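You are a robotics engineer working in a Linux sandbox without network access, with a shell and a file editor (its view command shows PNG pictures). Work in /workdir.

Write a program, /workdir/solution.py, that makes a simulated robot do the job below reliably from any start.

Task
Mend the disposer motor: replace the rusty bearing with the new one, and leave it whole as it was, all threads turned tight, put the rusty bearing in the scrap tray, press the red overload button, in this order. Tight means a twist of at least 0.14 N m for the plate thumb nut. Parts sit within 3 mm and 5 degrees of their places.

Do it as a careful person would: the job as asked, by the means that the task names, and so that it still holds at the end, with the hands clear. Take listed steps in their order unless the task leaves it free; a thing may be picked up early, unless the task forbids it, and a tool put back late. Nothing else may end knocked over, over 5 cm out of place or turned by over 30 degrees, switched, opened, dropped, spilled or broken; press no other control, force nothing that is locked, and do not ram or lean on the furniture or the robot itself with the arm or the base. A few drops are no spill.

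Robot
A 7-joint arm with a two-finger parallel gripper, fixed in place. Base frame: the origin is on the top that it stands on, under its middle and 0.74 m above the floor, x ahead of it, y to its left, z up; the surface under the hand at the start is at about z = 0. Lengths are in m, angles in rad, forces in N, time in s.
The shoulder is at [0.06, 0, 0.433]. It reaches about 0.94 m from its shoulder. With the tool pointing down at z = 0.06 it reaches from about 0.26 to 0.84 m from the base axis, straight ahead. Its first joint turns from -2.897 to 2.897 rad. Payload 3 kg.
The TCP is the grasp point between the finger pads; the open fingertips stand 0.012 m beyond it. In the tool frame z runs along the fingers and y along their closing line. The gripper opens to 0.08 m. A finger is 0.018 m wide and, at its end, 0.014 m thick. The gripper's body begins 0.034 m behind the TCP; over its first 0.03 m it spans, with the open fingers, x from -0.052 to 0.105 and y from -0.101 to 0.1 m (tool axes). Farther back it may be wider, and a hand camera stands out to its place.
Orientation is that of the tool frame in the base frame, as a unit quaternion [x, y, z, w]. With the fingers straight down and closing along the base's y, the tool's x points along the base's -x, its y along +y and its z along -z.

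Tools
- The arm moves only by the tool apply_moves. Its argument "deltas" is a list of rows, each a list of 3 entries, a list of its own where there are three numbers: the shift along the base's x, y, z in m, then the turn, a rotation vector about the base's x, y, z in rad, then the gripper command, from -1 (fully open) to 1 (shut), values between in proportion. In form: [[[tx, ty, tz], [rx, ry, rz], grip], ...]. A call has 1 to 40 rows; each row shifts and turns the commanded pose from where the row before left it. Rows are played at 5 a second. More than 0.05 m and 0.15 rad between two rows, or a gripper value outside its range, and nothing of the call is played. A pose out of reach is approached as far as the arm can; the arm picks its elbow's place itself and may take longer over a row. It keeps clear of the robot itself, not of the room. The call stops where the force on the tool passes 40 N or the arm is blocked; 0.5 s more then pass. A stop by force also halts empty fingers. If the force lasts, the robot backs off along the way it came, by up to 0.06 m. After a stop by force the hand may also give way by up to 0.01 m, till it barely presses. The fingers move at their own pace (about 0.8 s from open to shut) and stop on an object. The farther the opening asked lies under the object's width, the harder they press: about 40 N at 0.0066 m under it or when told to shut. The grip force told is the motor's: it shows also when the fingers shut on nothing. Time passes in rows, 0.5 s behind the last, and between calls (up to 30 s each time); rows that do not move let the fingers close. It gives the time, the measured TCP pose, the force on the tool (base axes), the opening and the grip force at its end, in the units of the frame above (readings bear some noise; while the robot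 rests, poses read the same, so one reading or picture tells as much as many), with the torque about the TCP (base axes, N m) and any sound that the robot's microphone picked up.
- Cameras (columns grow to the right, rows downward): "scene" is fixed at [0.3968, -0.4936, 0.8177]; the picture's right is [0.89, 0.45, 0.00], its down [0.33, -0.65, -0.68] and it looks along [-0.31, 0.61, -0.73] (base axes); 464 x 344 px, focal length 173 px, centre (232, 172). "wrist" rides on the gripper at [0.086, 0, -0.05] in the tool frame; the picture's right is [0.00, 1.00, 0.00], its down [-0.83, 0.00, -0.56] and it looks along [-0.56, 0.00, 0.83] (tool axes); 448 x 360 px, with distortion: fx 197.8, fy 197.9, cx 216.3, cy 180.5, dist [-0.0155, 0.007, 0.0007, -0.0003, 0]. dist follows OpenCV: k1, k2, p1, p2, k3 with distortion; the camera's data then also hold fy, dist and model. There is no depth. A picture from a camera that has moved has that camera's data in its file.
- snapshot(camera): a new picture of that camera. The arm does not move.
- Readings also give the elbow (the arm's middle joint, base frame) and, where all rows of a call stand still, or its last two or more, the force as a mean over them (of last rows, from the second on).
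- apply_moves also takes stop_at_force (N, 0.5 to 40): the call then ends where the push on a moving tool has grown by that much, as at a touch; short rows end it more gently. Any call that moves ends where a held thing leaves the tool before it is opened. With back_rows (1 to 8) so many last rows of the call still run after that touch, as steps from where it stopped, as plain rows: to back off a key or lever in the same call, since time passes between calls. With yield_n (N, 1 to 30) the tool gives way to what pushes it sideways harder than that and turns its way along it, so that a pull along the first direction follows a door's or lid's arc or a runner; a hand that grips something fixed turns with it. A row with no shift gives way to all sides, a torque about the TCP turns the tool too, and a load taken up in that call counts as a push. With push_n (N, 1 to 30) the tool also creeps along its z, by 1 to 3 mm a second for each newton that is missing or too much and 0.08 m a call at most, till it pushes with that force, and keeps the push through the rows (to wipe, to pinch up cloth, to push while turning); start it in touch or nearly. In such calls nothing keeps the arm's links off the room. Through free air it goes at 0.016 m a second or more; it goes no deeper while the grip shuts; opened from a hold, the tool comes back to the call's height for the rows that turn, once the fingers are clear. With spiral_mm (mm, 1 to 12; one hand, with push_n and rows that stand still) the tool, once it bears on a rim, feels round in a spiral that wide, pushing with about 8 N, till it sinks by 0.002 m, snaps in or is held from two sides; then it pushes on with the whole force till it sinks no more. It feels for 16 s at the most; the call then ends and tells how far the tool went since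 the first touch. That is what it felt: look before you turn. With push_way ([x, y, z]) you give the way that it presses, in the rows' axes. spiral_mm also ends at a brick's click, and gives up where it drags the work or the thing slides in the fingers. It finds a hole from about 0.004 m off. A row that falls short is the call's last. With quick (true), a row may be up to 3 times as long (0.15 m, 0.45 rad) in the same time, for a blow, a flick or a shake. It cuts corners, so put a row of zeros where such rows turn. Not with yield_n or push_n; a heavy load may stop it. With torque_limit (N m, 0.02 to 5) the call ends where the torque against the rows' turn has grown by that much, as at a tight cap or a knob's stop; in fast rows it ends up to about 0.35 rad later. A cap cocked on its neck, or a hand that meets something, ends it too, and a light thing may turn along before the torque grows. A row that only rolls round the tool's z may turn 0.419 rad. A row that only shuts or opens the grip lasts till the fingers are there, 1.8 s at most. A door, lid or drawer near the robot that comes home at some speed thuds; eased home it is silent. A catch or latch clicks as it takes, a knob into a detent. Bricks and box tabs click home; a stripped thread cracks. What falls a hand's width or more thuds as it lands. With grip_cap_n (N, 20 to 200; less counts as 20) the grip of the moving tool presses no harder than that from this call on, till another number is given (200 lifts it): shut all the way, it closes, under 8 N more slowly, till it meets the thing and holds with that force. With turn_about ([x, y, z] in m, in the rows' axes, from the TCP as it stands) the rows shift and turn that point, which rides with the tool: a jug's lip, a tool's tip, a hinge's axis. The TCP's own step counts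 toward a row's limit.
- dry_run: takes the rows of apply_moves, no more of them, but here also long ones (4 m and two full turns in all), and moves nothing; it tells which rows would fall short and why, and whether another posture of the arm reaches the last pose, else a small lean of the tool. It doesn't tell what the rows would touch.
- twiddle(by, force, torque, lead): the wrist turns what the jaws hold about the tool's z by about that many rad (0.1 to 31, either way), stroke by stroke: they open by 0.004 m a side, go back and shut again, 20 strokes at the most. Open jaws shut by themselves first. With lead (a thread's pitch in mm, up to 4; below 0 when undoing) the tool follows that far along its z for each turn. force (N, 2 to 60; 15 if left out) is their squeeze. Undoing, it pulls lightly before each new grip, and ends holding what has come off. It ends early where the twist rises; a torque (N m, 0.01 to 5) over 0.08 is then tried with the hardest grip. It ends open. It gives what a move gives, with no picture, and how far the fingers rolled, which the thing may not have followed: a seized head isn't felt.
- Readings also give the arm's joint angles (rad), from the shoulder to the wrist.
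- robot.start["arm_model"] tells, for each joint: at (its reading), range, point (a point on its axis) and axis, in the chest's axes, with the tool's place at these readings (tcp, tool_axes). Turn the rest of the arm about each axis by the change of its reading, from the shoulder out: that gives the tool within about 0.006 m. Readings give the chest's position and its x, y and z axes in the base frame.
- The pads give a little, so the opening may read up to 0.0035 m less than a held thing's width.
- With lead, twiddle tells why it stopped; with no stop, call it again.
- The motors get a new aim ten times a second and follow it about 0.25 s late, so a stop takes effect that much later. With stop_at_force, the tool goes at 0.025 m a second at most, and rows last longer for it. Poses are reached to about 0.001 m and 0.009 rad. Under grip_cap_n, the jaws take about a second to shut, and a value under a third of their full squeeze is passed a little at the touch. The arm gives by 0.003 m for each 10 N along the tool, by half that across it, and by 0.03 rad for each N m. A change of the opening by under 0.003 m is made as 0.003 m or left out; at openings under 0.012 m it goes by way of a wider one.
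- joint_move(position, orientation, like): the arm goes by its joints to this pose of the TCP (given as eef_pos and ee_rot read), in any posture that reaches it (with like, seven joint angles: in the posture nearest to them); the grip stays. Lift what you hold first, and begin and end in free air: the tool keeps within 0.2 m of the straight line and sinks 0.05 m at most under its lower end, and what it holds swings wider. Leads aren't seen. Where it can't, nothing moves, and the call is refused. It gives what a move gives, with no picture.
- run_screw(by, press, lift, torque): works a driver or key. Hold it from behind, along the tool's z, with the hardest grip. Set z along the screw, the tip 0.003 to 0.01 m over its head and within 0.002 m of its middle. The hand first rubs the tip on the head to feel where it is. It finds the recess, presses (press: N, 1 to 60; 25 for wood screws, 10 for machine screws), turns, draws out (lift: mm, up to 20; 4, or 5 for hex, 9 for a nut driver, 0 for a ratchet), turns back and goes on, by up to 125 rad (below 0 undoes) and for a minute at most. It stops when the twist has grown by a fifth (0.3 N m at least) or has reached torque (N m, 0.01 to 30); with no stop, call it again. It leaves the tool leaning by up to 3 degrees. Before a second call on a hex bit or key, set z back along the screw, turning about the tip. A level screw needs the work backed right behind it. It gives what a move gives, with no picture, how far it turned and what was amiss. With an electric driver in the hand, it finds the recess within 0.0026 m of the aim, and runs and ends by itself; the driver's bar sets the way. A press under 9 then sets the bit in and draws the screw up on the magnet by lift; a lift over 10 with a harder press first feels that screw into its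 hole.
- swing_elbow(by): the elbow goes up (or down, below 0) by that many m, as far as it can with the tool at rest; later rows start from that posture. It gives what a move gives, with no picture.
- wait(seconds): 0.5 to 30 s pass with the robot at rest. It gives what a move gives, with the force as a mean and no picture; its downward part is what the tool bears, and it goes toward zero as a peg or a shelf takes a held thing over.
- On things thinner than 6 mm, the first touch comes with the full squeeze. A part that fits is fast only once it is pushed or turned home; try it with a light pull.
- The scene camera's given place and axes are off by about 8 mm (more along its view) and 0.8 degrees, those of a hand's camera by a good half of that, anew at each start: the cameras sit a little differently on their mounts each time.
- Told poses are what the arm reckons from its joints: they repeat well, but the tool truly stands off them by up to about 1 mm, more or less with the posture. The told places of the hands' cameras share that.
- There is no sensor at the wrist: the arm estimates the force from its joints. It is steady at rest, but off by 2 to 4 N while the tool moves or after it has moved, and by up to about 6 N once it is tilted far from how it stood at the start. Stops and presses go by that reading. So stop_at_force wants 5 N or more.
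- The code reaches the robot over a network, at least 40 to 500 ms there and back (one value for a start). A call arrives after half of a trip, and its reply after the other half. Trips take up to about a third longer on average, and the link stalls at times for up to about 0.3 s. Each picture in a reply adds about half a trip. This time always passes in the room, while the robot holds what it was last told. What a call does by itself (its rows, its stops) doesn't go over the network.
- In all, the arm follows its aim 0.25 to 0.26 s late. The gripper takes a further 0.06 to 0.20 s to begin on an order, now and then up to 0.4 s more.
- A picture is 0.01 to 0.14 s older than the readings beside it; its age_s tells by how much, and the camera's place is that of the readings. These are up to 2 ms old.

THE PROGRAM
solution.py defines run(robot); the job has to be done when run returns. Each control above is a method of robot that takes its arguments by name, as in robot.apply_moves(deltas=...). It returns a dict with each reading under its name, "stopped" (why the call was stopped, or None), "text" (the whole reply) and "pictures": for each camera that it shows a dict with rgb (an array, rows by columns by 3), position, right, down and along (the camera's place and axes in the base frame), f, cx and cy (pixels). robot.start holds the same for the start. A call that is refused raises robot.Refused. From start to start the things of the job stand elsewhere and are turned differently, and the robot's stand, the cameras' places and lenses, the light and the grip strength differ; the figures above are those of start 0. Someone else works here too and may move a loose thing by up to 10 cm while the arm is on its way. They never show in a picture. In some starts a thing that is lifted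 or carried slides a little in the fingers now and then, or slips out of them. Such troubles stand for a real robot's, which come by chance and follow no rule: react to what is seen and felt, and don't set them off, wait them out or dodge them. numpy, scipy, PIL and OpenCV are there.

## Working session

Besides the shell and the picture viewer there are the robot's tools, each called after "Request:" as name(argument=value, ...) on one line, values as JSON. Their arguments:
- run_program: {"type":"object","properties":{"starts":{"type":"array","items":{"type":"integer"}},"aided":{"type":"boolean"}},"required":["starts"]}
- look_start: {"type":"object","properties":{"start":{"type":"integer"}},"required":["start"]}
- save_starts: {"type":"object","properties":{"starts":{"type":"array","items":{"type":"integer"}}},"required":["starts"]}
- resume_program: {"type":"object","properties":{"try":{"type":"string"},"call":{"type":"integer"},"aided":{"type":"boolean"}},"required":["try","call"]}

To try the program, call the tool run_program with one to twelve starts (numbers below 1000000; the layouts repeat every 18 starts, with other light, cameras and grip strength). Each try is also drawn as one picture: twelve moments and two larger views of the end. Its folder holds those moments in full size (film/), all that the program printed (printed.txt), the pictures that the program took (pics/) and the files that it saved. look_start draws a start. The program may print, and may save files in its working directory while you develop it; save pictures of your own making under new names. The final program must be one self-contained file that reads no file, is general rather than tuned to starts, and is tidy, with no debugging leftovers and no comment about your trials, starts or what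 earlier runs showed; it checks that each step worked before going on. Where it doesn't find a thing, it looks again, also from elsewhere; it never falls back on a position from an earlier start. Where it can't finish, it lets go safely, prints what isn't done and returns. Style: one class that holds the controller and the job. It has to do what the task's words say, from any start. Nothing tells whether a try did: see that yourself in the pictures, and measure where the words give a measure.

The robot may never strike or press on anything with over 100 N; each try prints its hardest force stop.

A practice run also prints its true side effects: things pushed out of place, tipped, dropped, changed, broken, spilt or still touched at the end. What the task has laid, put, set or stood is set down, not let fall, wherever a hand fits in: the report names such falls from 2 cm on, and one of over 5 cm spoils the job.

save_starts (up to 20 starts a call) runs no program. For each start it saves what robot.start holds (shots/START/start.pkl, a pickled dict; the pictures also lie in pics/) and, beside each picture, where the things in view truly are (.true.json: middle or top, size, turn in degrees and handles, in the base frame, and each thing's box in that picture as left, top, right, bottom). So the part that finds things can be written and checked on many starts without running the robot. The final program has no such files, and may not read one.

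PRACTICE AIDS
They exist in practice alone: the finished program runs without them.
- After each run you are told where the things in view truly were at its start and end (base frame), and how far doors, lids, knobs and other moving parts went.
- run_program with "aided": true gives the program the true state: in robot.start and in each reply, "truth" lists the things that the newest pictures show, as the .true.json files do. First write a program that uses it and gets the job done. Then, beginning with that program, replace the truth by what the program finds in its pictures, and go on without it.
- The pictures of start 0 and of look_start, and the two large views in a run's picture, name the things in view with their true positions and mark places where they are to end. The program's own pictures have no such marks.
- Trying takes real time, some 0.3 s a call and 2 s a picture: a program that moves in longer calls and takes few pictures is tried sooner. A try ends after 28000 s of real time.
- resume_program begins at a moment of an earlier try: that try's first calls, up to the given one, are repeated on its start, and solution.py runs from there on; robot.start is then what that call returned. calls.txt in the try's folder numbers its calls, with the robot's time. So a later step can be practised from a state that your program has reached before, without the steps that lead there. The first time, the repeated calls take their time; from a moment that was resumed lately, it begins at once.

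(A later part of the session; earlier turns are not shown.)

```bash
cd /workdir; cat src/00_head.py src/10_motion.py
```

```text
"""Mends the disposer motor: swaps its bearing, closes it, scraps the old bearing, resets it."""

import cv2
import numpy as np
from scipy.optimize import least_squares
from scipy.spatial.transform import Rotation

# Hue, its spread (degrees), and the least and the most saturation.
COLOURS = {
    "red": (0, 10, 0.45, 1),
    "rust": (18, 12, 0.35, 0.58),
    "bronze": (36, 10, 0.42, 1),
    "brass": (44, 10, 0.42, 1),
    "blue": (218, 20, 0.3, 1),
    "pale blue": (222, 20, 0.16, 1),
    "steel": (0, 180, 0, 0.2),
}
EDGE_NOISE = 1.0
SURE, MISS_TRUST = 0.5, 0.8

# Shapes, in metres from the middle of their underside. Circles are (x, y, z, radius), boxes are
# level rectangles (x0, x1, y0, y1, z), solids are upright cylinders (x, y, low, high, radius) that
# hide what lies behind them, and spots are coloured rings (x, y, z, radius, colour).
BEARING = {
    "circles": [(0, 0, 0.011, 0.0175), (0, 0, 0.011, 0.015), (0, 0, 0.011, 0.0105),
                (0, 0, 0.011, 0.008), (0, 0, 0, 0.0175)],
    "solids": [(0, 0, 0, 0.0107, 0.0172)],
    "width": 0.035, "height": 0.011, "grasp": 0.0138,
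}
NUT = {
    "circles": [(0, 0, 0.0118, 0.0102), (0, 0, 0.0113, 0.0033), (0, 0, 0.0018, 0.0105)],
    "solids": [(0, 0, 0.002, 0.0104, 0.0103)],
    "spots": [(0, 0, 0.0118, 0.008, "brass")],
    "width": 0.0213, "height": 0.012, "grasp": 0.0142,
}
UPTURNED_NUT = {
    "circles": [(0, 0, 0.012, 0.0089), (0, 0, 0.012, 0.0031), (0, 0, 0.0008, 0.0105)],
    "solids": [(0, 0, 0.001, 0.0095, 0.0103), (0, 0, 0.0095, 0.0117, 0.0087)],
}
PARTS = {
    "near nut": NUT,
    "far nut": NUT,
    "collar": {
        "circles": [(0, 0, 0.012, 0.0129), (0, 0, 0.012, 0.0079), (0, 0, 0.0004, 0.0129)],
        "solids": [(0, 0, 0, 0.0117, 0.0127)],
        "spots": [(0, 0, 0.012, 0.0105, "bronze")],
        "width": 0.026, "height": 0.012, "grasp": 0.014,
    },
    "rusty bearing": dict(BEARING, spots=[(0, 0, 0.011, 0.0162, "rust")],
                          circles=[(0, 0, 0.011, 0.0175), (0, 0, 0.011, 0.008), (0, 0, 0, 0.0175)]),
    "new bearing": dict(BEARING, spots=[(0, 0, 0.011, 0.0128, "pale blue"), (0, 0, 0.011, 0.0128, "blue")]),
    "plate": {
        "circles": [(0, 0, 0.004, 0.081), (0, 0, 0.019, 0.023), (0, 0, 0.019, 0.0111),
                    (0, 0, 0.004, 0.023), (0.03, -0.052, 0.004, 0.007), (-0.026, 0.052, 0.0094, 0.0082)],
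        "boxes": [(-0.026, 0.014, -0.064, -0.04, 0.0043)],
        "solids": [(0, 0, 0.004, 0.0185, 0.0225)],
        "spots": [(0.0065, -0.0465, 0.0043, 0.001, "red"), (0, 0, 0.004, 0.045, "steel")],
        "width": 0.0448, "height": 0.019, "grasp": 0.0175, "keyed": True,
    },
}
BUTTON = np.array([0.03, -0.052, 0.159])
BUTTON_TRAVEL = 0.004
HOUSING = {
    "circles": [],
    "boxes": [(-0.095, 0.095, -0.09, 0.09, 0.017)],
    "solids": [(0, 0, 0.017, 0.149, 0.0805), (0.03, -0.052, 0.15, 0.1585, 0.005)],
    "spots": [(*BUTTON, 0.002, "red")],
    "keyed": True,
}
OPEN_TOP = [(0, 0, 0.15, 0.081), (0, 0, 0.15, 0.077), (0, 0, 0.166, 0.0065), (*BUTTON, 0.005)]
STUD, POST_TOP = 0.069, 0.166
# The open motor's top as rings (x, y, inner radius, outer radius, height).
RELIEF = [(0, 0, -1, 0.081, 0.112), (0, 0, -1, 0.011, 0.126), (0, 0, -1, 0.007, POST_TOP),
          (0, 0, 0.043, 0.058, 0.127), (0, 0, 0.045, 0.056, 0.131), (0, 0, 0.077, 0.081, 0.15),
          (-STUD, 0, -1, 0.004, POST_TOP), (STUD, 0, -1, 0.004, POST_TOP),
          (*BUTTON[:2], -1, 0.012, 0.149), (*BUTTON[:2], -1, 0.005, BUTTON[2])]
SEATS = {
    "bearing": np.array([0, 0, 0.126]),
    "collar": np.array([0, 0, 0.137]),
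    "plate": np.array([0, 0, 0.15]),
    "near stud": np.array([-STUD, 0, 0.154]),
    "far stud": np.array([STUD, 0, 0.154]),
}
MOTOR_RADIUS, MOTOR_HEIGHT, BOARD_TOP = 0.081, 0.17, 0.017
TRAY_SIZE, TRAY_FLOOR, TRAY_RIMS = (0.11, 0.13), 0.004, {"red": 0.022, "blue": 0.011}
THREAD_PITCH, THREAD_RUN = 0.001, 0.006
TIGHT_TORQUE = 0.18

# The robot: its shoulder axis, its stand's plate and camera mast, and boxes round the hand in the tool frame.
SHOULDER, SHOULDER_HEIGHT = np.array([0.06, 0.0]), 0.433
WRIST_BACK, WRIST_ASIDE, WRIST_GIRTH = 0.207, 0.088, 0.06
STAND = np.array([[-0.2, -0.13, 0.07], [0.146, 0.213, 0.1]])
MAST = np.array([-0.165, 0.175])
HAND = [((-0.022, -0.101, -0.07), (0.022, 0.101, -0.034)),
        ((-0.031, -0.101, -0.105), (0.031, 0.101, -0.07)),
        ((-0.052, -0.03, -0.09), (-0.03, 0.03, -0.045)),
        ((0.078, -0.013, -0.072), (0.0975, 0.013, -0.051)),
        ((0.1, -0.013, -0.072), (0.105, 0.013, -0.062)),
        ((-0.045, -0.045, -0.26), (0.045, 0.045, -0.105))]
FINGERTIP, FINGER_HALF_WIDTH, FINGER_THICKNESS, SPARE_GAP = 0.012, 0.009, 0.014, 0.014
PALM_HEIGHT = 0.045
CAMERA, CAMERA_LEAN = (0.086, 0, -0.05), 0.57
LEANS = (0.0, -0.12, 0.25, -0.25, 0.4, 0.55, -0.4, 0.7)
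STEEP_LEANS = (-0.55, -0.65, 0.85, 0.97)
ROLLING_LEANS, ROLLING_ROOM = (0.8, -0.5), 0.25
WRIST_TURN = (-1.5, 3.25)
STROKE = (-2.9, 1.2)
TRANSIT, HIGH, NEAREST, MARGIN, RUN_UP = 0.215, 0.29, 0.315, 0.007, 0.045


class MotorMender:
    """The arm's controller, its eyes and the job."""

    def __init__(self, robot):
        self.robot = robot
        self.state = robot.start
        self.gap = robot.start["finger_gap"]
        self.mount = np.zeros(6)
        self.calibrated = False
        self.motor = np.array([np.inf, np.inf, 0, 0, 0, 0])  # Nowhere near, until it is found.
        self.fitted = {"bearing": "rusty bearing", "collar": "collar", "plate": "plate",
                       "near stud": "near nut", "far stud": "far nut"}
        self.lying = []
        self.held = None
        self.hold = None
        self.askew = None
        self.upturned = False
        self.way_up = []
        self.trays = {}
        self.bench = None
        self.hand = np.vstack([
            np.stack(np.meshgrid(*[np.linspace(a, b, int((b - a) / 0.02) + 2) for a, b in zip(*box)]),
                     -1).reshape(-1, 3) for box in HAND])
        self.follow_arm()

    # ------------------------------------------------------------------ the arm
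    # A stance is [x, y, z, yaw, lean]: at yaw 0 the camera is on the base's side of the fingers,
    # and a lean above 0 raises the camera's side.

    @staticmethod
    def attitude(yaw, lean):
        return Rotation.from_euler("ZY", [yaw, lean + np.pi])

    @staticmethod
    def polar(point):
        x, y = np.asarray(point)[:2] - SHOULDER
        return np.hypot(x, y), np.arctan2(y, x)

    @staticmethod
    def heading(angle):
        return np.array([np.cos(angle), np.sin(angle)])

    @property
    def tcp(self):
        return np.array(self.state["eef_pos"], float)

    @property
    def tool(self):
        return Rotation.from_quat(self.state["ee_rot"])

    def follow_arm(self):
        """Takes the measured pose for the commanded one."""
        axes = self.tool.as_matrix()
        yaw = np.arctan2(-axes[0, 1], axes[1, 1])
        by_joint = self.polar(self.tcp)[1] - self.state["joint angles"][6]
        yaw += 2 * np.pi * np.round((by_joint - yaw) / (2 * np.pi))
        self.aim = np.r_[self.tcp, yaw, np.arctan2(axes[2, 0], -axes[2, 2])]
        self.aim_turn = self.tool

    def wrist_yaws(self, point, yaws=np.arange(0, 6.28, 0.1)):
        """Those of the yaws, give or take whole turns, that the wrist can take at the point."""
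        base = self.polar(point)[1] + WRIST_TURN[0]
        turned = base + (np.asarray(yaws, float) - base) % (2 * np.pi)
        return [yaw for yaw in turned if yaw - base < WRIST_TURN[1] - WRIST_TURN[0]]

    def easy_yaw(self, point, yaws):
        """The one of the yaws, give or take whole turns, that is nearest to the middle of the wrist's range."""
        middle = self.polar(point)[1] + np.mean(WRIST_TURN)
        return middle + min((np.asarray(yaws) - middle + np.pi) % (2 * np.pi) - np.pi, key=abs)

    def grip(self):
        return float(np.clip(1 - self.gap / 0.04, -1, 1))

    def rows(self, path, step, twist=0.14):
        rows, stance, turn = [], self.aim, self.aim_turn
        for goal in path:
            change = np.asarray(goal) - stance
            awry = (turn * self.attitude(*stance[3:]).inv()).as_rotvec()
            turning = np.linalg.norm(change[3:]) + np.linalg.norm(awry)
            count = int(max(np.linalg.norm(change[:3]) / step, turning / twist)) + 1
            for share in np.arange(1, count + 1) / count:
                following = Rotation.from_rotvec(awry * (1 - share)) * self.attitude(*(stance + change * share)[3:])
                rows.append([(change[:3] / count).tolist(), (following * turn.inv()).as_rotvec().tolist(), self.grip()])
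                turn = following
            stance = np.asarray(goal)
        return rows

    def reachable(self, path):
        rows = self.rows(path, 0.04)
        if len(rows) > 40:
            rows = self.rows(path, 0.12, 0.6)
        return len(rows) <= 40 and "fall short" not in self.robot.dry_run(deltas=rows)["text"]

    def play(self, rows, **options):
        """Plays rows; tells whether they all ran. Raises when the held part is lost."""
        whole = True
        for first in range(0, len(rows), 40):
            self.state = self.robot.apply_moves(deltas=rows[first:first + 40], **options)
            if self.state["stopped"] or "out of reach" in self.state["text"]:
                whole = False
                break
        if not whole:
            self.follow_arm()
        if self.held and ("left the tool" in self.state["text"] or self.state["finger_gap"] < 0.007):
            name, self.held = self.held, None
            self.note_lying(name, np.r_[self.tcp, 0, 0, 0], lost=True)
            raise RuntimeError(f"the {name} slipped out of the fingers")
        return whole

    def still(self, count):
        return [[[0, 0, 0], [0, 0, 0], self.grip()]] * count

    def glide(self, *path, step=0.04, **options):
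        """Moves through the stances; tells whether it got to the last."""
        if self.held:
            step = min(step, 0.025)
        if not self.play(self.rows(path, step, 0.1 if self.held else 0.14) + self.still(1), **options):
            return False
        self.aim = np.array(path[-1], float)
        self.aim_turn = self.attitude(*self.aim[3:])
        return True

    def go(self, *path, step=0.04):
        if not self.glide(*path, step=step):
            raise RuntimeError(f"the arm was stopped on its way: {self.state['stopped'] or 'out of reach'}")

    def at_height(self, z):
        return np.r_[self.aim[:2], z, self.aim[3:]]

    def settle(self, tolerance=0.0004):
        """Nudges the tool until its measured pose agrees with the commanded one."""
        for _ in range(3):
            shift = self.aim[:3] - self.tcp
            turn = (self.aim_turn * self.tool.inv()).as_rotvec()
            if np.linalg.norm(shift[:2]) < tolerance and abs(shift[2]) < 0.001 and np.linalg.norm(turn) < 0.008:
                return
            self.play([[(0.8 * shift).tolist(), (0.8 * turn).tolist(), self.grip()]] + self.still(1))

    def touch(self, z, force=7, step=0.003):
        """Goes to the height unless something is in the way; tells whether it touched."""
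        stance = self.at_height(z)
        touched = not self.glide(stance, step=step, stop_at_force=force)
        if touched:
            self.aim[3:] = stance[3:]
        return touched

    def roll(self, joint):
        """Rolls the hand about its own axis until the last joint reads this much; returns the turn."""
        change = self.state["joint angles"][6] - joint
        count = int(abs(change) / 0.35) + 1
        turn = self.aim_turn.apply([0, 0, -change / count])
        if not self.play([[[0, 0, 0], turn.tolist(), self.grip()]] * count + self.still(1)):
            raise RuntimeError("the wrist was stopped in a turn")
        self.aim[3] += change
        self.aim_turn = Rotation.from_rotvec(count * turn) * self.aim_turn
        return abs(change)

    def raise_elbow(self):
        self.state = self.robot.swing_elbow(by=0.2)
        self.follow_arm()

    def tool_at(self, joints):
        """The tool's place and turn with the arm's joints at these angles."""
        model = self.robot.start["arm_model"]
        place, turn = np.array(model["tcp"]), Rotation.from_matrix(np.transpose(model["tool_axes"]))
        for k in reversed(range(len(joints))):
            swing = Rotation.from_rotvec((joints[k] - model["at"][k]) * np.array(model["axis"][k]))
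            place, turn = model["point"][k] + swing.apply(place - model["point"][k]), swing * turn
        return place + (0, 0, SHOULDER_HEIGHT), turn

    def by_joints(self, place, turn, like):
        """Goes by the joints to a pose, in the posture nearest to the given one; tells whether there was a way."""
        try:
            self.state = self.robot.joint_move(position=np.asarray(place).tolist(), orientation=turn.as_quat().tolist(),
                                               like=np.asarray(like).tolist())
        except self.robot.Refused:
            return False
        self.follow_arm()
        return True

    def hops(self, goal):
        """Postures on the way to the goal, with the elbow opened as far as it takes to keep the hand up."""
        start = np.array(self.state["joint angles"])
        share = np.linspace(0, 1, int(np.abs(goal - start).max() / 0.6) + 3)[1:-1, None]
        for opened in (0, 0.2, 0.4, 0.6):
            postures = start + share * (goal - start) - opened * np.sin(np.pi * share) * np.eye(7)[3]
            if all(self.tool_at(posture)[0][2] > min(self.tcp[2], HIGH) - 0.01 for posture in postures):
                return postures
        return []

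    def unwind(self, place, yaw):
        """Goes by the joints to a place, with the tool upright and the elbow over the arm's line."""
        azimuth, turn = self.polar(place)[1], self.attitude(yaw, 0)
        plain = np.array([azimuth, 0.1, 0, 2.3, 0, 0.8, azimuth - yaw])
        if not self.by_joints(place, turn, plain):
            for posture in self.hops(plain):
                self.by_joints(*self.tool_at(posture), posture)
            self.by_joints(place, turn, plain)

    def straighten(self):
        """Unwinds the arm if the shoulder or the forearm has twisted far round; tells whether the arm moved."""
        _, forward, shoulder, _, forearm = self.state["joint angles"][:5]
        if not self.calibrated or (abs(shoulder) < (1.1 if forward < 0 else 2.0) and abs(forearm) < 1.7):
            return False
        place = [*SHOULDER + 0.5 * self.heading(self.polar(self.motor)[1]), HIGH]
        yaw = self.easy_yaw(self.motor, [self.aim[3]])
        self.raise_elbow()
        if not self.glide(*self.route([*place, yaw, 0])):
            self.glide(self.at_height(HIGH))
        self.unwind(place, yaw)
        return True

    def behind_mast(self):
        """Whether the forearm reaches round the back of the camera mast."""
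        elbow, hand = np.array(self.state["elbow"][:2]), self.tcp[:2]
        return hand[1] > MAST[1] and np.interp(MAST[1], (elbow[1], hand[1]), (elbow[0], hand[0])) < MAST[0] + 0.07

    def leave_mast(self):
        """Backs the hand out from behind the mast, stands the arm up, and brings it down at the front."""
        angles = np.linspace(np.arctan2(*(self.aim[:2] - MAST)[::-1]), np.pi + 0.7, 5)
        places = MAST + 0.21 * self.heading(angles).T
        self.glide(*[[*place, 0.38, self.polar(place)[1] % (2 * np.pi), 0] for place in places])
        turn, _, twist = self.state["joint angles"][:3]
        for goal in ([turn, -0.35, twist, 0.7, 0, 1.6, 0], [0.8, -0.35, 0, 0.7, 0, 1.6, 0],
                     [0.8, -0.35, 0, 2.45, 0, 1.05, 0]):
            for posture in np.linspace(self.state["joint angles"], goal, 5)[1:]:
                self.by_joints(*self.tool_at(posture), posture)

    def square_up(self):
        """Puts the hand upright at a height for looking round, with neither the wrist nor the shoulder twisted."""
        if self.behind_mast():
            self.leave_mast()
        radius, angle = self.polar(self.aim)
        place = [*SHOULDER + max(radius, 0.42) * self.heading(angle), 0.4]
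        if abs(self.state["joint angles"][2]) > 0.3 or not self.glide([*place, angle, 0]):
            self.unwind(place, angle)

    def jaws(self, gap):
        if gap > 0:
            self.held, self.upturned = None, False
        self.gap = min(gap, 0.08)
        self.play(self.still(3 if gap else 4))

    def gripping(self, name):
        return -0.0035 < self.state["finger_gap"] - PARTS[name]["width"] < 0.002

    def wrist(self, stance):
        """Where the wrist is at a stance, with the elbow over the arm's line."""
        back = self.attitude(*stance[3:]).apply([0, 0, -1])
        inward = -np.r_[self.heading(self.polar(stance)[1]), 0]
        return stance[:3] + WRIST_BACK * back + WRIST_ASIDE * self.unit(inward - (inward @ back) * back)

    def cramped(self, path):
        """Whether the wrist comes so near the shoulder on the path that the elbow has to swing out."""
        wrists = np.array([self.wrist(stance) for start, end in zip(path, path[1:])
                           for stance in np.linspace(start, end, 4)]) - (*SHOULDER, SHOULDER_HEIGHT)
        return np.linalg.norm(wrists, axis=1).min() < 0.21 or np.linalg.norm(wrists[:, :2], axis=1).min() < 0.178

    def clearance(self, stance, load=0.03):
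        """The room between the hand, with a load of this radius, and the motor, the stand or the bench."""
        points = self.attitude(*stance[3:]).apply(self.hand) + stance[:3]
        points = np.vstack([points, self.wrist(stance), stance[:3] - (0, 0, FINGERTIP)])
        girth = np.zeros(len(points))
        girth[-2] = WRIST_GIRTH
        wide = np.linalg.norm(points[:, :2] - self.motor[:2], axis=1) - MOTOR_RADIUS
        wide[-1] -= MOTOR_RADIUS if self.held == "plate" else load
        high = points[:, 2] - MOTOR_HEIGHT
        to_motor = np.hypot(np.maximum(wide, 0), np.maximum(high, 0)) - girth
        to_stand = np.linalg.norm(np.maximum(np.maximum(STAND[0] - points, points - STAND[1]), 0), axis=1) - girth
        return min(to_motor.min(), to_stand.min() + 0.9 * MARGIN, points[:-1, 2].min() - 0.003)

    def clear_path(self, path, room):
        for start, end in zip(path, path[1:]):
            count = int(max(np.linalg.norm((end - start)[:3]) / 0.015, np.abs(end - start)[3:].max() / 0.15)) + 2
            if any(self.clearance(s) < room for s in np.linspace(start, end, count)):
                return False
        return True

    def route(self, stance):
        """The way to a stance: straight where that is clear, else over the motor and round the base."""
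        stance = np.asarray(stance, float)
        line = np.linspace(self.aim, stance, 12)
        radii = [self.polar(s)[0] for s in line]
        if min(radii) >= min(NEAREST, radii[0], radii[-1]) - 0.003 and self.clear_path([self.aim, stance], 0.025):
            return [stance]
        (r0, a0), (r1, a1) = self.polar(self.aim), self.polar(stance)
        line[:, 2] = np.linspace(max(self.aim[2], TRANSIT), max(stance[2], TRANSIT), len(line))
        for s, r, a in zip(line, np.linspace(r0, r1, len(line)), np.linspace(a0, a1, len(line))):
            s[:2] = SHOULDER + r * self.heading(a)
            s[2] = max(s[2], TRANSIT - 0.02 - self.attitude(*s[3:]).apply(self.hand)[:, 2].min())
        return [*line[[0, 3, 6, 9, 11]], stance]

    def travel(self, stance):
        self.go(*self.route(stance))

    def ways_down(self, stances, hover, depth):
        """The stances with open ways to just short of them; first those with room to spare and the elbow in line.

        The arm has to be able to go on from each by the depth, along the fingers.
        """
        narrow, cramped = [], []
        for stance in stances:
            radius, angle = self.polar(stance)
            near = stance + (0, 0, hover, 0, 0)
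            end = stance + np.r_[self.attitude(*stance[3:]).apply([0, 0, depth]), 0, 0]
            nearer = [goal - np.r_[0.003 * self.heading(angle), 0, 0, 0] for goal in (end, near)]
            detours = [(height, swing) for swing in (0, -0.5, 0.5) for height in (0.16, 0.12, 0.09)]
            for height, swing in [(TRANSIT, 0)] + detours * int(radius < NEAREST):
                entry = SHOULDER + max(radius, NEAREST) * self.heading(angle + swing)
                way = [np.r_[entry, max(TRANSIT, near[2]), near[3:]],
                       np.r_[near[:2], max(height, near[2]), near[3:]], near]
                if not self.clear_path([*way, stance], MARGIN):
                    continue
                if self.cramped([*way, end]):
                    cramped.append((stance, way, end))
                elif self.reachable([*self.route(way[0]), *way, end, *nearer]):
                    yield stance, way, end
                else:
                    narrow.append((stance, way, end))
        for stance, way, end in narrow + cramped:
            if self.reachable([*self.route(way[0]), *way, end]):
                yield stance, way, end

    def go_down(self, stances, hover, depth=0.0, **options):
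        """Goes to just short of the first of the stances that the arm can get to; returns that stance."""
        for stance, way, end in self.ways_down(stances, hover, depth):
            self.travel(way[0])
            if self.straighten():
                self.travel(way[0])
            self.way_up = way[::-1]
            if self.reachable([*way[1:], end]) and self.glide(*way[1:], **options):
                return stance
            self.rise()
        raise RuntimeError("the hand finds no way down to the place")

    def rise(self):
        """Goes up to the height of travel: the way the hand came, else straight up, else away from the base."""
        way = [stance for stance in self.way_up if stance[2] > self.aim[2] - 0.005]
        if way:
            self.glide(self.at_height(way[0][2]), *way)
        self.way_up = []
        if self.aim[2] > TRANSIT - 0.003 or self.glide(self.at_height(TRANSIT)):
            return
        for swing in (0, -0.5, 0.5, -1, 1):
            self.raise_elbow()
            radius, angle = self.polar(self.aim)
            stance = np.r_[SHOULDER + max(radius, NEAREST) * self.heading(angle + swing), TRANSIT, self.aim[3:]]
            if self.clear_path([self.aim, stance], 0) and self.glide(stance):
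                return
        raise RuntimeError("the hand finds no way up")

    def look(self):
        view = self.develop(self.robot.snapshot(camera="wrist")["pictures"]["wrist"], self.state["finger_gap"])
        view["tool"] = self.tool.as_matrix()
        return view

    def look_down(self, point, height=0.37):
        """A view from straight over a point, or from as near to that as the arm gets."""
        radius, angle = self.polar(point)
        place = SHOULDER + np.clip(radius + 0.045, 0.3, 0.62) * self.heading(angle)
        self.glide(*self.route([*place, height, angle, CAMERA_LEAN]))
        return self.look()
```

```bash
cd /workdir; cat src/30_find.py; cat e15.py; cat t68.py; cat t64.py
```

```text
    # ------------------------------------------------------------------ finding things

    def plan_view(self, view, centre, half, z, cell):
        """The pixels of a level square grid round the centre, and the grid's points."""
        ticks = np.arange(-int(half / cell), int(half / cell) + 1) * cell
        x, y = np.meshgrid(centre[0] + ticks, centre[1] + ticks)
        points = np.stack([x, y, np.full_like(x, z)], -1)
        return self.project(view, points).astype(np.float32), points

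    def round_places(self, view, shape, centre, radius, floor, count):
        """The places where the shape's top circles fit the picture's edges best."""
        circles = [c for c in shape["circles"] if c[:2] == (0, 0)]
        z = circles[0][2]
        radii = [c[3] for c in circles if abs(c[2] - z) < 0.0015]
        origin = self.camera(view)[0]
        cell = max(radius / 170, 0.8 * (origin[2] - floor - z) / view["focal"][0], max(radii) / 40)
        pixels, points = self.plan_view(view, centre, radius + max(radii), floor + z, cell)
        lab = cv2.GaussianBlur(self.sample(view["lab"], pixels), (0, 0), 0.8)
        gy, gx = np.gradient(lab, axis=(0, 1))
        norm = self.in_sight(view, pixels) / ((gx * gx + gy * gy).sum(-1) + 1.5 ** 2)
        ticks = np.arange(-int(max(radii) / cell) - 3, int(max(radii) / cell) + 4)
        x, y = np.meshgrid(ticks, ticks)
        ring = sum(np.exp(-0.5 * (np.hypot(x, y) - r / cell) ** 2) for r in radii)
        angle = 2 * np.arctan2(y, x)
        score = sum(cv2.filter2D((field * norm).astype(np.float32), -1, ring * wave / ring.sum(),
                                 borderType=cv2.BORDER_CONSTANT)
                    for field, wave in (((gx * gx - gy * gy).sum(-1), np.cos(angle)),
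                                        (2 * (gx * gy).sum(-1), np.sin(angle))))
        if not shape.get("keyed"):
            spot = shape["spots"][0]
            band = np.exp(-0.5 * (np.hypot(x, y) - spot[3] / cell) ** 2)
            tint = self.sample(self.tint(view, spot[4]), pixels)
            score *= 0.5 + cv2.filter2D(tint, -1, band / band.sum())
        score[np.linalg.norm(points[..., :2] - centre[:2], axis=-1) > radius] = 0
        peaks = np.argwhere((score == cv2.dilate(score, np.ones((9, 9)))) & (score > 0.04))
        peaks = sorted(peaks, key=lambda p: -score[tuple(p)])[:count]
        return [points[tuple(p)][:2] for p in peaks]

    def colour_match(self, view, shape, poses):
        """How well the shape's coloured spots are matched at each pose."""
        x, y, z, radius, colour = shape["spots"][0]
        angle = np.linspace(0, 2 * np.pi, 24, endpoint=False)
        ring = np.column_stack([x + radius * np.cos(angle), y + radius * np.sin(angle), z + 0 * angle])
        pixels = self.project(view, [self.placed(pose, ring) for pose in poses])
        return self.sample(self.tint(view, colour), pixels).mean(1)

    def evenness(self, view, shape, pose):
        """How much of the colour on a round part's top depends on nothing but the distance from its axis."""
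        *_, z, radius = shape["circles"][0]
        angle = np.linspace(0, 2 * np.pi, 24, endpoint=False)
        radii = np.linspace(0.1, 1.0, 12)[:, None] * radius
        points = np.stack([radii * np.cos(angle), radii * np.sin(angle), z + 0 * radii * angle], -1)
        lab = self.sample(view["lab"], self.project(view, self.placed(pose, points)))
        return float(lab.mean(1).var(0).sum() / (lab.reshape(-1, 3).var(0).sum() + 1.0))

    def behind_motor(self, view, points):
        """Which of the points on the bench the motor hides from the camera."""
        origin = self.camera(view)[0]
        hidden = False
        for z in np.linspace(0, MOTOR_HEIGHT, 10):
            ray = points[..., :2] + (origin[:2] - points[..., :2]) * z / origin[2]
            hidden = hidden | (np.linalg.norm(ray - self.motor[:2], axis=-1) < MOTOR_RADIUS + 0.01)
        return hidden & (points[..., 2] < 0.1) & (origin[2] > MOTOR_HEIGHT)

    def best_turn(self, view, shape, pose):
        """The pose turned so that the shape's off-centre marks lie on the picture's."""
        points, tangents = self.outline(dict(shape, circles=[c for c in shape["circles"] if c[:2] != (0, 0)]))
        poses = [np.r_[pose[:3], yaw, 0, 0] for yaw in np.arange(-np.pi, np.pi, 0.035)]
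        pixels = self.project(view, [self.placed(p, points) for p in poses])
        along = self.project(view, [self.placed(p, points + 1e-4 * tangents) for p in poses]) - pixels
        normals = along[..., ::-1] * (1, -1) / (np.linalg.norm(along, axis=-1, keepdims=True) + 1e-12)
        edge = (np.tanh(self.contrast(view, pixels, normals, 1.5) / 3) * self.in_sight(view, pixels)).mean(1)
        return poses[int(np.argmax(edge + 0.3 * self.colour_match(view, shape, poses)))]

    def sightings(self, view, shape, centre, radius, floor=0.0, count=4):
        """Poses of the shape near the centre in a view, each with its quality, the best first."""
        keyed = shape.get("keyed", False)
        rough = 0.003 if self.calibrated and view["gap"] is not None else 0.012
        found = []
        for place in self.round_places(view, shape, centre, radius, floor, count):
            pose = np.r_[place, floor, 0, 0, 0]
            if keyed:
                pose = self.best_turn(view, shape, pose)
                pose = self.snap(view, shape, pose, (rough, rough, rough), rough / 3)
            pose, _, share = self.fit([view], shape, pose, [0.004, 0.004, rough, 0.05 * keyed, 0, 0])
            match = self.colour_match(view, shape, [pose])[0]
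            shown = self.in_sight(view, self.project(view, self.placed(pose, self.outline(shape)[0]))).mean()
            if share > 0.35 and match > 0.25 and shown > 0.55 and (keyed or not self.behind_motor(view, pose[:3])):
                evenness = 1.0 if keyed else self.evenness(view, shape, pose)
                found.append((share * min(1.0, match + 0.6) * min(1.0, evenness + 0.35), pose))
        return sorted(found, key=lambda item: -item[0])

    def agreed_sighting(self, views, name, centre, radius):
        """The summed quality and the pose of the sighting on the bench that the views agree on best."""
        seen = [(quality, pose) for view in views
                for quality, pose in self.sightings(view, PARTS[name], centre, radius, count=10)
                if all(np.linalg.norm((pose[:3] - place)[:2]) > 0.012 for _, place in self.known_parts())]
        votes = [(sum(quality for quality, other in seen if np.linalg.norm((other - pose)[:2]) < 0.007), pose)
                 for _, pose in sorted(seen, key=lambda sighting: -sighting[0])]
        return max(votes, key=lambda vote: vote[0], default=(0, np.zeros(6)))

    def motor_shape(self):
        """The motor with the parts that are on it now."""
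        shape = {key: list(value) if isinstance(value, list) else value for key, value in HOUSING.items()}
        shape["boxes"] = list(HOUSING["boxes"])
        if "plate" not in self.fitted:
            shape["circles"] += OPEN_TOP
            return shape
        for seat in ("plate", "near stud", "far stud"):
            if seat in self.fitted:
                part, (x, _, z) = PARTS[self.fitted[seat]], SEATS[seat]
                shape["circles"] += [(c[0] + x, c[1], c[2] + z, c[3]) for c in part["circles"]]
                shape["boxes"] += [(*b[:4], b[4] + z) for b in part.get("boxes", ())]
                shape["solids"] += [(s[0] + x, s[1], s[2] + z, s[3] + z, s[4]) for s in part["solids"]]
        return shape

    def seat(self, name):
        return self.placed(self.motor, SEATS[name])

    def find_motor(self):
        """Finds the motor in the first pictures, else by looking along the bench, and goes over it."""
        pictures = self.robot.start["pictures"]

        def views():
            yield self.develop(pictures["wrist"], self.state["finger_gap"])
            yield self.develop(pictures["scene"], None)
            self.square_up()
            for angle in sorted(np.linspace(-1.4, 1.4, 7), key=lambda angle: abs(angle - self.polar(self.aim)[1])):
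                yield self.look_down(SHOULDER + 0.42 * self.heading(angle))

        shape = self.motor_shape()
        for view in views():
            for _, pose in self.sightings(view, shape, SHOULDER, 0.72, count=6)[:2]:
                if self.polar(pose)[0] < 0.3:
                    continue
                self.motor = pose
                self.square_up()
                above = self.look_down(pose[:2] - 0.04 * self.heading(self.polar(pose)[1]))
                seen = self.sightings(above, shape, pose, 0.15)
                if seen and seen[0][0] > 0.5:
                    self.motor = seen[0][1] * (1, 1, 0, 1, 0, 0)
                    self.mount[2] += seen[0][1][2]
                    return above
        raise RuntimeError("the motor was not found")

    def calibrate(self):
        """Finds how the hand camera truly sits, from views of the motor with the hand turned and shifted."""
        shape = self.motor_shape()
        marks, rough_mount = self.outline(shape)[0][::10], self.mount
        for _ in range(3):
            angle = self.polar(self.motor)[1]
            views, pixels = [], []
            for turn, side, z in ((-1.4, 0.045, 0.25), (-0.3, -0.045, 0.23), (0.8, 0.0, 0.215),
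                                  (1.9, 0.045, 0.23), (3.0, -0.045, 0.25)):
                place = self.motor[:2] + side * self.heading(angle + np.pi / 2)
                self.travel([*place, z, angle + turn, 0])
                view = self.look()
                seen = self.sightings(view, shape, self.motor, 0.13, count=2)
                if seen:
                    pose = self.fit([view], shape, seen[0][1], [0.005, 0.005, 0.005, 0.03, 0.02, 0.02])[0]
                    views.append(view)
                    pixels.append(self.project(view, self.placed(pose, marks)))
                    self.motor = pose * (1, 1, 0, 1, 0, 0)
            if len(views) < 4:
                continue

            def misses(values):
                points = self.placed(np.r_[values[:2], 0, values[2], 0, 0], marks)
                return np.concatenate([(self.project(view, points, values[3:]) - seen).ravel()
                                       for view, seen in zip(views, pixels)] + [values[3:] / 0.005])

            guess = least_squares(misses, np.r_[self.motor[[0, 1, 3]], np.zeros(6)], loss="cauchy", x_scale=0.01).x
            self.mount = guess[3:]
            pose, self.mount, share = self.fit(
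                views, shape, np.r_[guess[:2], 0, guess[2], 0, 0], [0.005, 0.005, 0, 0.03, 0.002, 0.002],
                mount_slack=np.repeat([0.005, 0.01], 3))
            if share > 0.55:
                self.motor, self.calibrated = pose * (1, 1, 0, 1, 0, 0), True
                return
            self.mount = rough_mount
        raise RuntimeError("the hand camera could not be calibrated on the motor")

    def check_motor(self, view):
        """Measures the motor's place again; tells whether it still stands where it stood."""
        shape = self.motor_shape()
        pose, _, share = self.fit([view], shape, self.motor, [0.002, 0.002, 0.0005, 0.01, 0, 0], (4, 2.5, 1.5, 1.5))
        if share > 0.45:
            self.motor = pose * (1, 1, 0, 1, 0, 0)
            return True
        for height in (None, 0.33, 0.4):
            if height:
                view = self.look_down(self.motor, height)
            seen = self.sightings(view, shape, self.motor, 0.2)
            if seen and seen[0][0] > 0.4:
                self.motor = seen[0][1] * (1, 1, 0, 1, 0, 0)
                return False
        raise RuntimeError("the motor is not where it stood and was not found again")

    def find_tray(self, views, colour, centre, radius):
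        """Notes where the tray of this colour stands, from the view that shows it best; tells whether any does."""
        cell, boxes = 0.002, []
        for view in views:
            pixels, points = self.plan_view(view, centre, radius + 0.09, TRAY_RIMS[colour] - 0.004, cell)
            mask = (self.sample(self.tint(view, colour), pixels) > 0.5) & self.in_sight(view, pixels)
            mask = cv2.morphologyEx(mask.astype(np.uint8), cv2.MORPH_OPEN, np.ones((3, 3)))
            for contour in cv2.findContours(mask, cv2.RETR_EXTERNAL, cv2.CHAIN_APPROX_SIMPLE)[0]:
                box = cv2.minAreaRect(contour)
                misfit = np.abs(np.sort(box[1]) * cell - TRAY_SIZE).max()
                if misfit < 0.025 and cv2.contourArea(contour) * cell ** 2 > 0.007:
                    boxes.append((misfit, points[0, 0, :2] + cv2.boxPoints(box) * cell))
        if boxes:
            corners = min(boxes, key=lambda pair: pair[0])[1]
            self.trays[colour] = {"middle": corners.mean(0), "sides": corners[[1, 3]] - corners[0],
                                  "rim": np.linspace(corners, np.roll(corners, 1, 0), 20).reshape(-1, 2)}
        return bool(boxes)

    def map_bench(self, views):
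        """Maps how far each place on the bench is from its edge and from the things on it."""
        cell = 0.004
        plain, covered, slopes = 0, 0, []
        for view in views:
            pixels, points = self.plan_view(view, self.motor, 0.56, 0.0, cell)
            origin = self.camera(view)[0]
            seen = self.in_sight(view, pixels) & (np.linalg.norm(points - origin, axis=-1) < 0.75)
            seen &= ~self.behind_motor(view, points)
            lab = self.sample(view["lab"], pixels)
            odd = (np.hypot(lab[..., 1], lab[..., 2]) > 9) | (lab[..., 0] < 0.45 * np.median(lab[seen][:, 0]))
            gy, gx = np.gradient(cv2.GaussianBlur(lab[..., 0], (0, 0), 1.0))
            even = cv2.erode((seen & ~odd).astype(np.uint8), np.ones((9, 9))) > 0
            slopes.append(np.column_stack([points[even][:, :2], gx[even], gy[even]]))
            plain = plain | (seen & ~odd)
            covered = covered | (seen & odd)
        points = points[..., :2]
        covered = cv2.morphologyEx(covered.astype(np.uint8), cv2.MORPH_OPEN, np.ones((2, 2)))
        on_bench = [self.motor[:2]] + [item["pose"][:2] for item in self.lying]
        on_bench += [tray["middle"] for tray in self.trays.values()]
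        inside = walled = np.full(covered.shape, np.inf)
        for normal, offset in self.bench_edges(np.vstack(slopes), np.array(on_bench + [np.zeros(2)])):
            inside = np.minimum(inside, offset - points @ normal)
            if normal @ self.robot.start["pictures"]["scene"]["position"][:2] < offset:
                walled = np.minimum(walled, offset - points @ normal)
        unknown = cv2.morphologyEx(covered, cv2.MORPH_OPEN, np.ones((4, 4))) * (inside > 0)
        for place, size in zip(on_bench, (0.16, 0.11, 0.11)):
            unknown[np.linalg.norm(points - place, axis=-1) < size] = 0
        covered = cv2.morphologyEx(covered, cv2.MORPH_CLOSE, cv2.getStructuringElement(cv2.MORPH_ELLIPSE, (17, 17)))
        room, elbow_room = (cv2.distanceTransform(free.astype(np.uint8), cv2.DIST_L2, 5) * cell
                            for free in ((plain > 0) & (covered == 0), unknown == 0))
        kept = np.s_[::2, ::2]
        self.bench = {"points": points[kept].reshape(-1, 2), "room": room[kept].ravel(),
                      "elbow room": elbow_room[kept].ravel(), "inside": inside[kept].ravel(),
                      "head room": np.minimum(elbow_room, walled)[kept].ravel()}

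    @staticmethod
    def bench_edges(slopes, on_bench):
        """Long, sharp, straight lines that leave the given places well on one side."""
        best = []
        for angle in np.radians(np.arange(0, 360, 0.5)):
            normal = np.array([np.cos(angle), np.sin(angle)])
            least = (on_bench @ normal).max() + 0.1
            bins = np.round((slopes[:, :2] @ normal - least) / 0.004).astype(int) + 6
            kept = (bins >= 0) & (bins < 130)
            total = np.bincount(bins[kept], np.tanh(slopes[kept, 2:] @ normal / 0.8), 130)
            score = np.abs(total[4:-4] - (total[:-8] + total[8:]) / 2)
            best.append((score.max(), normal, least + (score.argmax() - 2) * 0.004))
        edges = []
        for score, normal, offset in sorted(best, key=lambda line: -line[0]):
            if score > 100 and all(normal @ other < 0.7 for other, _ in edges):
                edges.append((normal, offset))
        return edges

    def head_room(self, point):
        """How far the point is from unknown things, and from the bench's edges that may have a wall behind them."""
        if not self.bench:
            return 0.0
        return self.bench["head room"][np.linalg.norm(self.bench["points"] - point[:2], axis=1).argmin()]

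    def free_spots(self, name):
        """Places on the bench for a part, the best first: near the motor, in easy reach, clear of everything."""
        points = self.bench["points"]
        half = MOTOR_RADIUS if name == "plate" else 0.025
        reach = np.linalg.norm(points - SHOULDER, axis=1)
        away = np.linalg.norm(points - self.motor[:2], axis=1)
        sideways = np.abs((points - self.motor[:2]) @ self.heading(self.polar(self.motor)[1] + np.pi / 2))
        room = np.minimum(self.bench["room"], self.bench["inside"] - 0.005) - half
        cost = (np.abs(away - 0.215) + 0.3 * np.abs(reach - 0.5) + 3 * np.maximum(0.34 - reach, 0)
                - 0.7 * np.minimum(self.bench["inside"] - half, 0.07)
                - np.minimum(self.bench["elbow room"], 0.2) - 2 * np.minimum(sideways, 0.14))
        taken = [(item["pose"][:2], item["name"]) for item in self.lying]
        if name != "plate":
            if self.fitted.get("plate") and "new bearing" not in self.fitted.values():
                taken += [(spot, "plate") for spot in self.free_spots("plate")[:1]]
            cost += sum(0.4 * np.linalg.norm(points - place, axis=1) for place, other in taken if other == "plate")
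        for place, other in taken:
            size = MOTOR_RADIUS if other == "plate" else 0.025
            room = np.minimum(room, np.linalg.norm(points - place, axis=1) - size - half)
        usable = (room > 0.006) & (reach > 0.3) & (reach < 0.72) & (away > 0.19) & (self.bench["elbow room"] > 0.11)
        spots = []
        for spot in points[usable][np.argsort((cost - 3 * np.minimum(room, 0.02))[usable])]:
            if len(spots) < 6 and all(np.linalg.norm(spot - other) > 0.04 for other in spots):
                yaws = self.wrist_yaws(spot, np.arange(0, 6.28, 0.4))
                if any(self.clearance(np.r_[spot, PARTS[name]["grasp"], yaw, 0]) > 0.02 for yaw in yaws):
                    spots.append(spot)
        return spots

    def survey(self):
        """Finds the motor, the scrap tray, the new bearing and room to lay parts down."""
        views = [self.find_motor()]
        outward = self.heading(self.polar(self.motor)[1])
        views.append(self.look_down(self.motor[:2] + 0.14 * outward))
        views.append(self.look_down(self.motor[:2] - 0.24 * outward))
        self.calibrate()
        self.find_tray(views, "red", self.motor, 0.5)
        self.lying = []
        spare = self.note_lying("new bearing", np.r_[self.motor[:2] - 0.24 * outward, 0, 0, 0, 0], lost=True)
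        quality, pose = self.agreed_sighting(views, "new bearing", self.motor, 0.42)
        if quality > 0.5:
            spare["pose"] = pose
        else:
            self.search(spare)
        spare["pose"][2], spare["lost"] = TRAY_FLOOR, False
        self.map_bench(views)
        if not self.free_spots("plate"):
            raise RuntimeError("there is no room on the bench for the plate")



def experiment(M):
    _say("start", M.tcp, M.state["joint angles"], M.aim, M.behind_mast())
    n = [0]
    def step():
        n[0] += 1
        if n[0] > 2: raise KeyError("gave up")
        M.survey()
    print(M.attempt(step), n[0], M.state["clock"], np.round(M.state["joint angles"], 1), np.round(M.lying[0]["pose"][:2], 3), list(M.trays))
from t64 import *
import itertools
from multiprocessing import Pool
MAST=np.array([-0.165,0.175])
M=make(s); M.robot.start=s
def body(j):
    P,A=pts(j); e,w=P[3],P[4]; root=w-((w-e)@A[4])*A[4]; tcp,turn=M.tool_at(j); X,Y,z=turn.as_matrix().T
    top=tcp-z*0.25
    segs=[(P[1],P[2],0.07),(e,root,0.08),(root,root+0.12*A[4],0.06),(root+0.18*A[4]+0.08*A[5],w+0.08*A[5],0.035),(w-0.0*A[5],w+0.06*A[5],0.05),(top,tcp-0.11*z,0.05),(tcp-0.065*z-0.075*Y,tcp-0.065*z+0.075*Y,0.035),(tcp-0.06*z,tcp-0.06*z+0.09*X,0.02),(tcp-0.04*Y,tcp+0.04*Y,0.02)]
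    p=np.vstack([np.linspace(a,b,6) for a,b,r in segs]); r=np.repeat([s[2] for s in segs],6)
    return p,r,tcp
def room(j):
    p,r,tcp=body(j)
    mast=np.hypot(np.linalg.norm(p[:,:2]-MAST,axis=1),np.maximum(p[:,2]-0.95,0))-0.025-r
    cam=np.linalg.norm(p-np.r_[MAST+(0.02,0),0.94],axis=1)-0.07-r
    nor=p[:,:2]@np.array([-0.707,0.707])+r
    wall=nor[p[:,2]+r>0.62].max()
    reach=(np.linalg.norm(p[:,:2]-(0.06,0),axis=1)+r).max()
    return min(mast.min(),cam.min()),wall,reach,tcp[2]
def path(vias,n=12): return np.vstack([np.linspace(a,b,n) for a,b in zip(vias,vias[1:])])
q0=np.array([0.79,-0.81,0.94,2.2,0.63,1.5,1.5])
def first(c):
    d1,d2,d3,j4,j5,j6=c
    q1=q0+(d1,d2,d3,0,0,0,0); q1[3]=j4; q1[4]=j5; q1[5]=j6
    R=np.array([room(q) for q in path([q0,q1],12)[1:]])
    return R[:,0].min(),R[:,1].max(),R[:,2].max(),R[-1,0],c
if __name__=='__main__':
    print(np.round(room(q0),3))
    C=list(itertools.product((-0.3,0,0.3),(-0.2,0,0.3),(-0.4,0,0.4),(0.6,1.1),(0,0.63,1.5),(0,0.7,1.5)))
    with Pool(2) as p: res=p.map(first,C)
    for r in sorted(res,key=lambda r:r[1]+0.3*r[2]-5*min(r[0],0.02))[:25]: print(np.round(r[:4],3),r[4])
    for r in res:
        if r[4][:3]==(0,0,0) and r[4][4]==0.63: print(np.round(r[:4],3),r[4])
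from rp import *
import pickle
s=pickle.load(open('shots/1158/start.pkl','rb')); m=s['arm_model']
def pts(j):
    P=[np.array(p,float) for p in m['point']]+[np.array(m['tcp'])]; A=[np.array(a,float) for a in m['axis']]
    for k in range(7):
        R=Rotation.from_rotvec((j[k]-m['at'][k])*A[k])
        for i in range(k+1,8): P[i]=P[k]+R.apply(P[i]-P[k])
        for i in range(k+1,7): A[i]=R.apply(A[i])
    return np.array(P)+(0,0,0.433),np.array(A)
if __name__=='__main__':
  for j in ([0.79,-0.81,0.94,2.2,0.63,1.5,1.5],[0.8,-0.8,1.2,2.4,0.8,1.2,-3.6],[0.6,-1.1,1.2,2.4,1.0,1.5,0.7],[0.4,-1.4,1.2,2.5,1.1,1.4,-2.7],[0.0,-1.7,1.1,2.3,1.3,2.1,-0.9],[2.19,-0.37,-0.16,2.39,-0.06,1.12,2.07],[1.8,-0.1,0.1,2.3,0.0,1.0,-0.0]):
    P,A=pts(j); e,w=P[3],P[4]
    base=w-((w-e)@A[4])*A[4]
    t=(0.175-base[1])/(w[1]-base[1]); c=base+t*(w-base)
    print(j,'elbow',e.round(2),'forearm root',base.round(2),'wrist',w.round(2),'axis at y=.175',c.round(3),'j6 axis',A[5].round(2))
```

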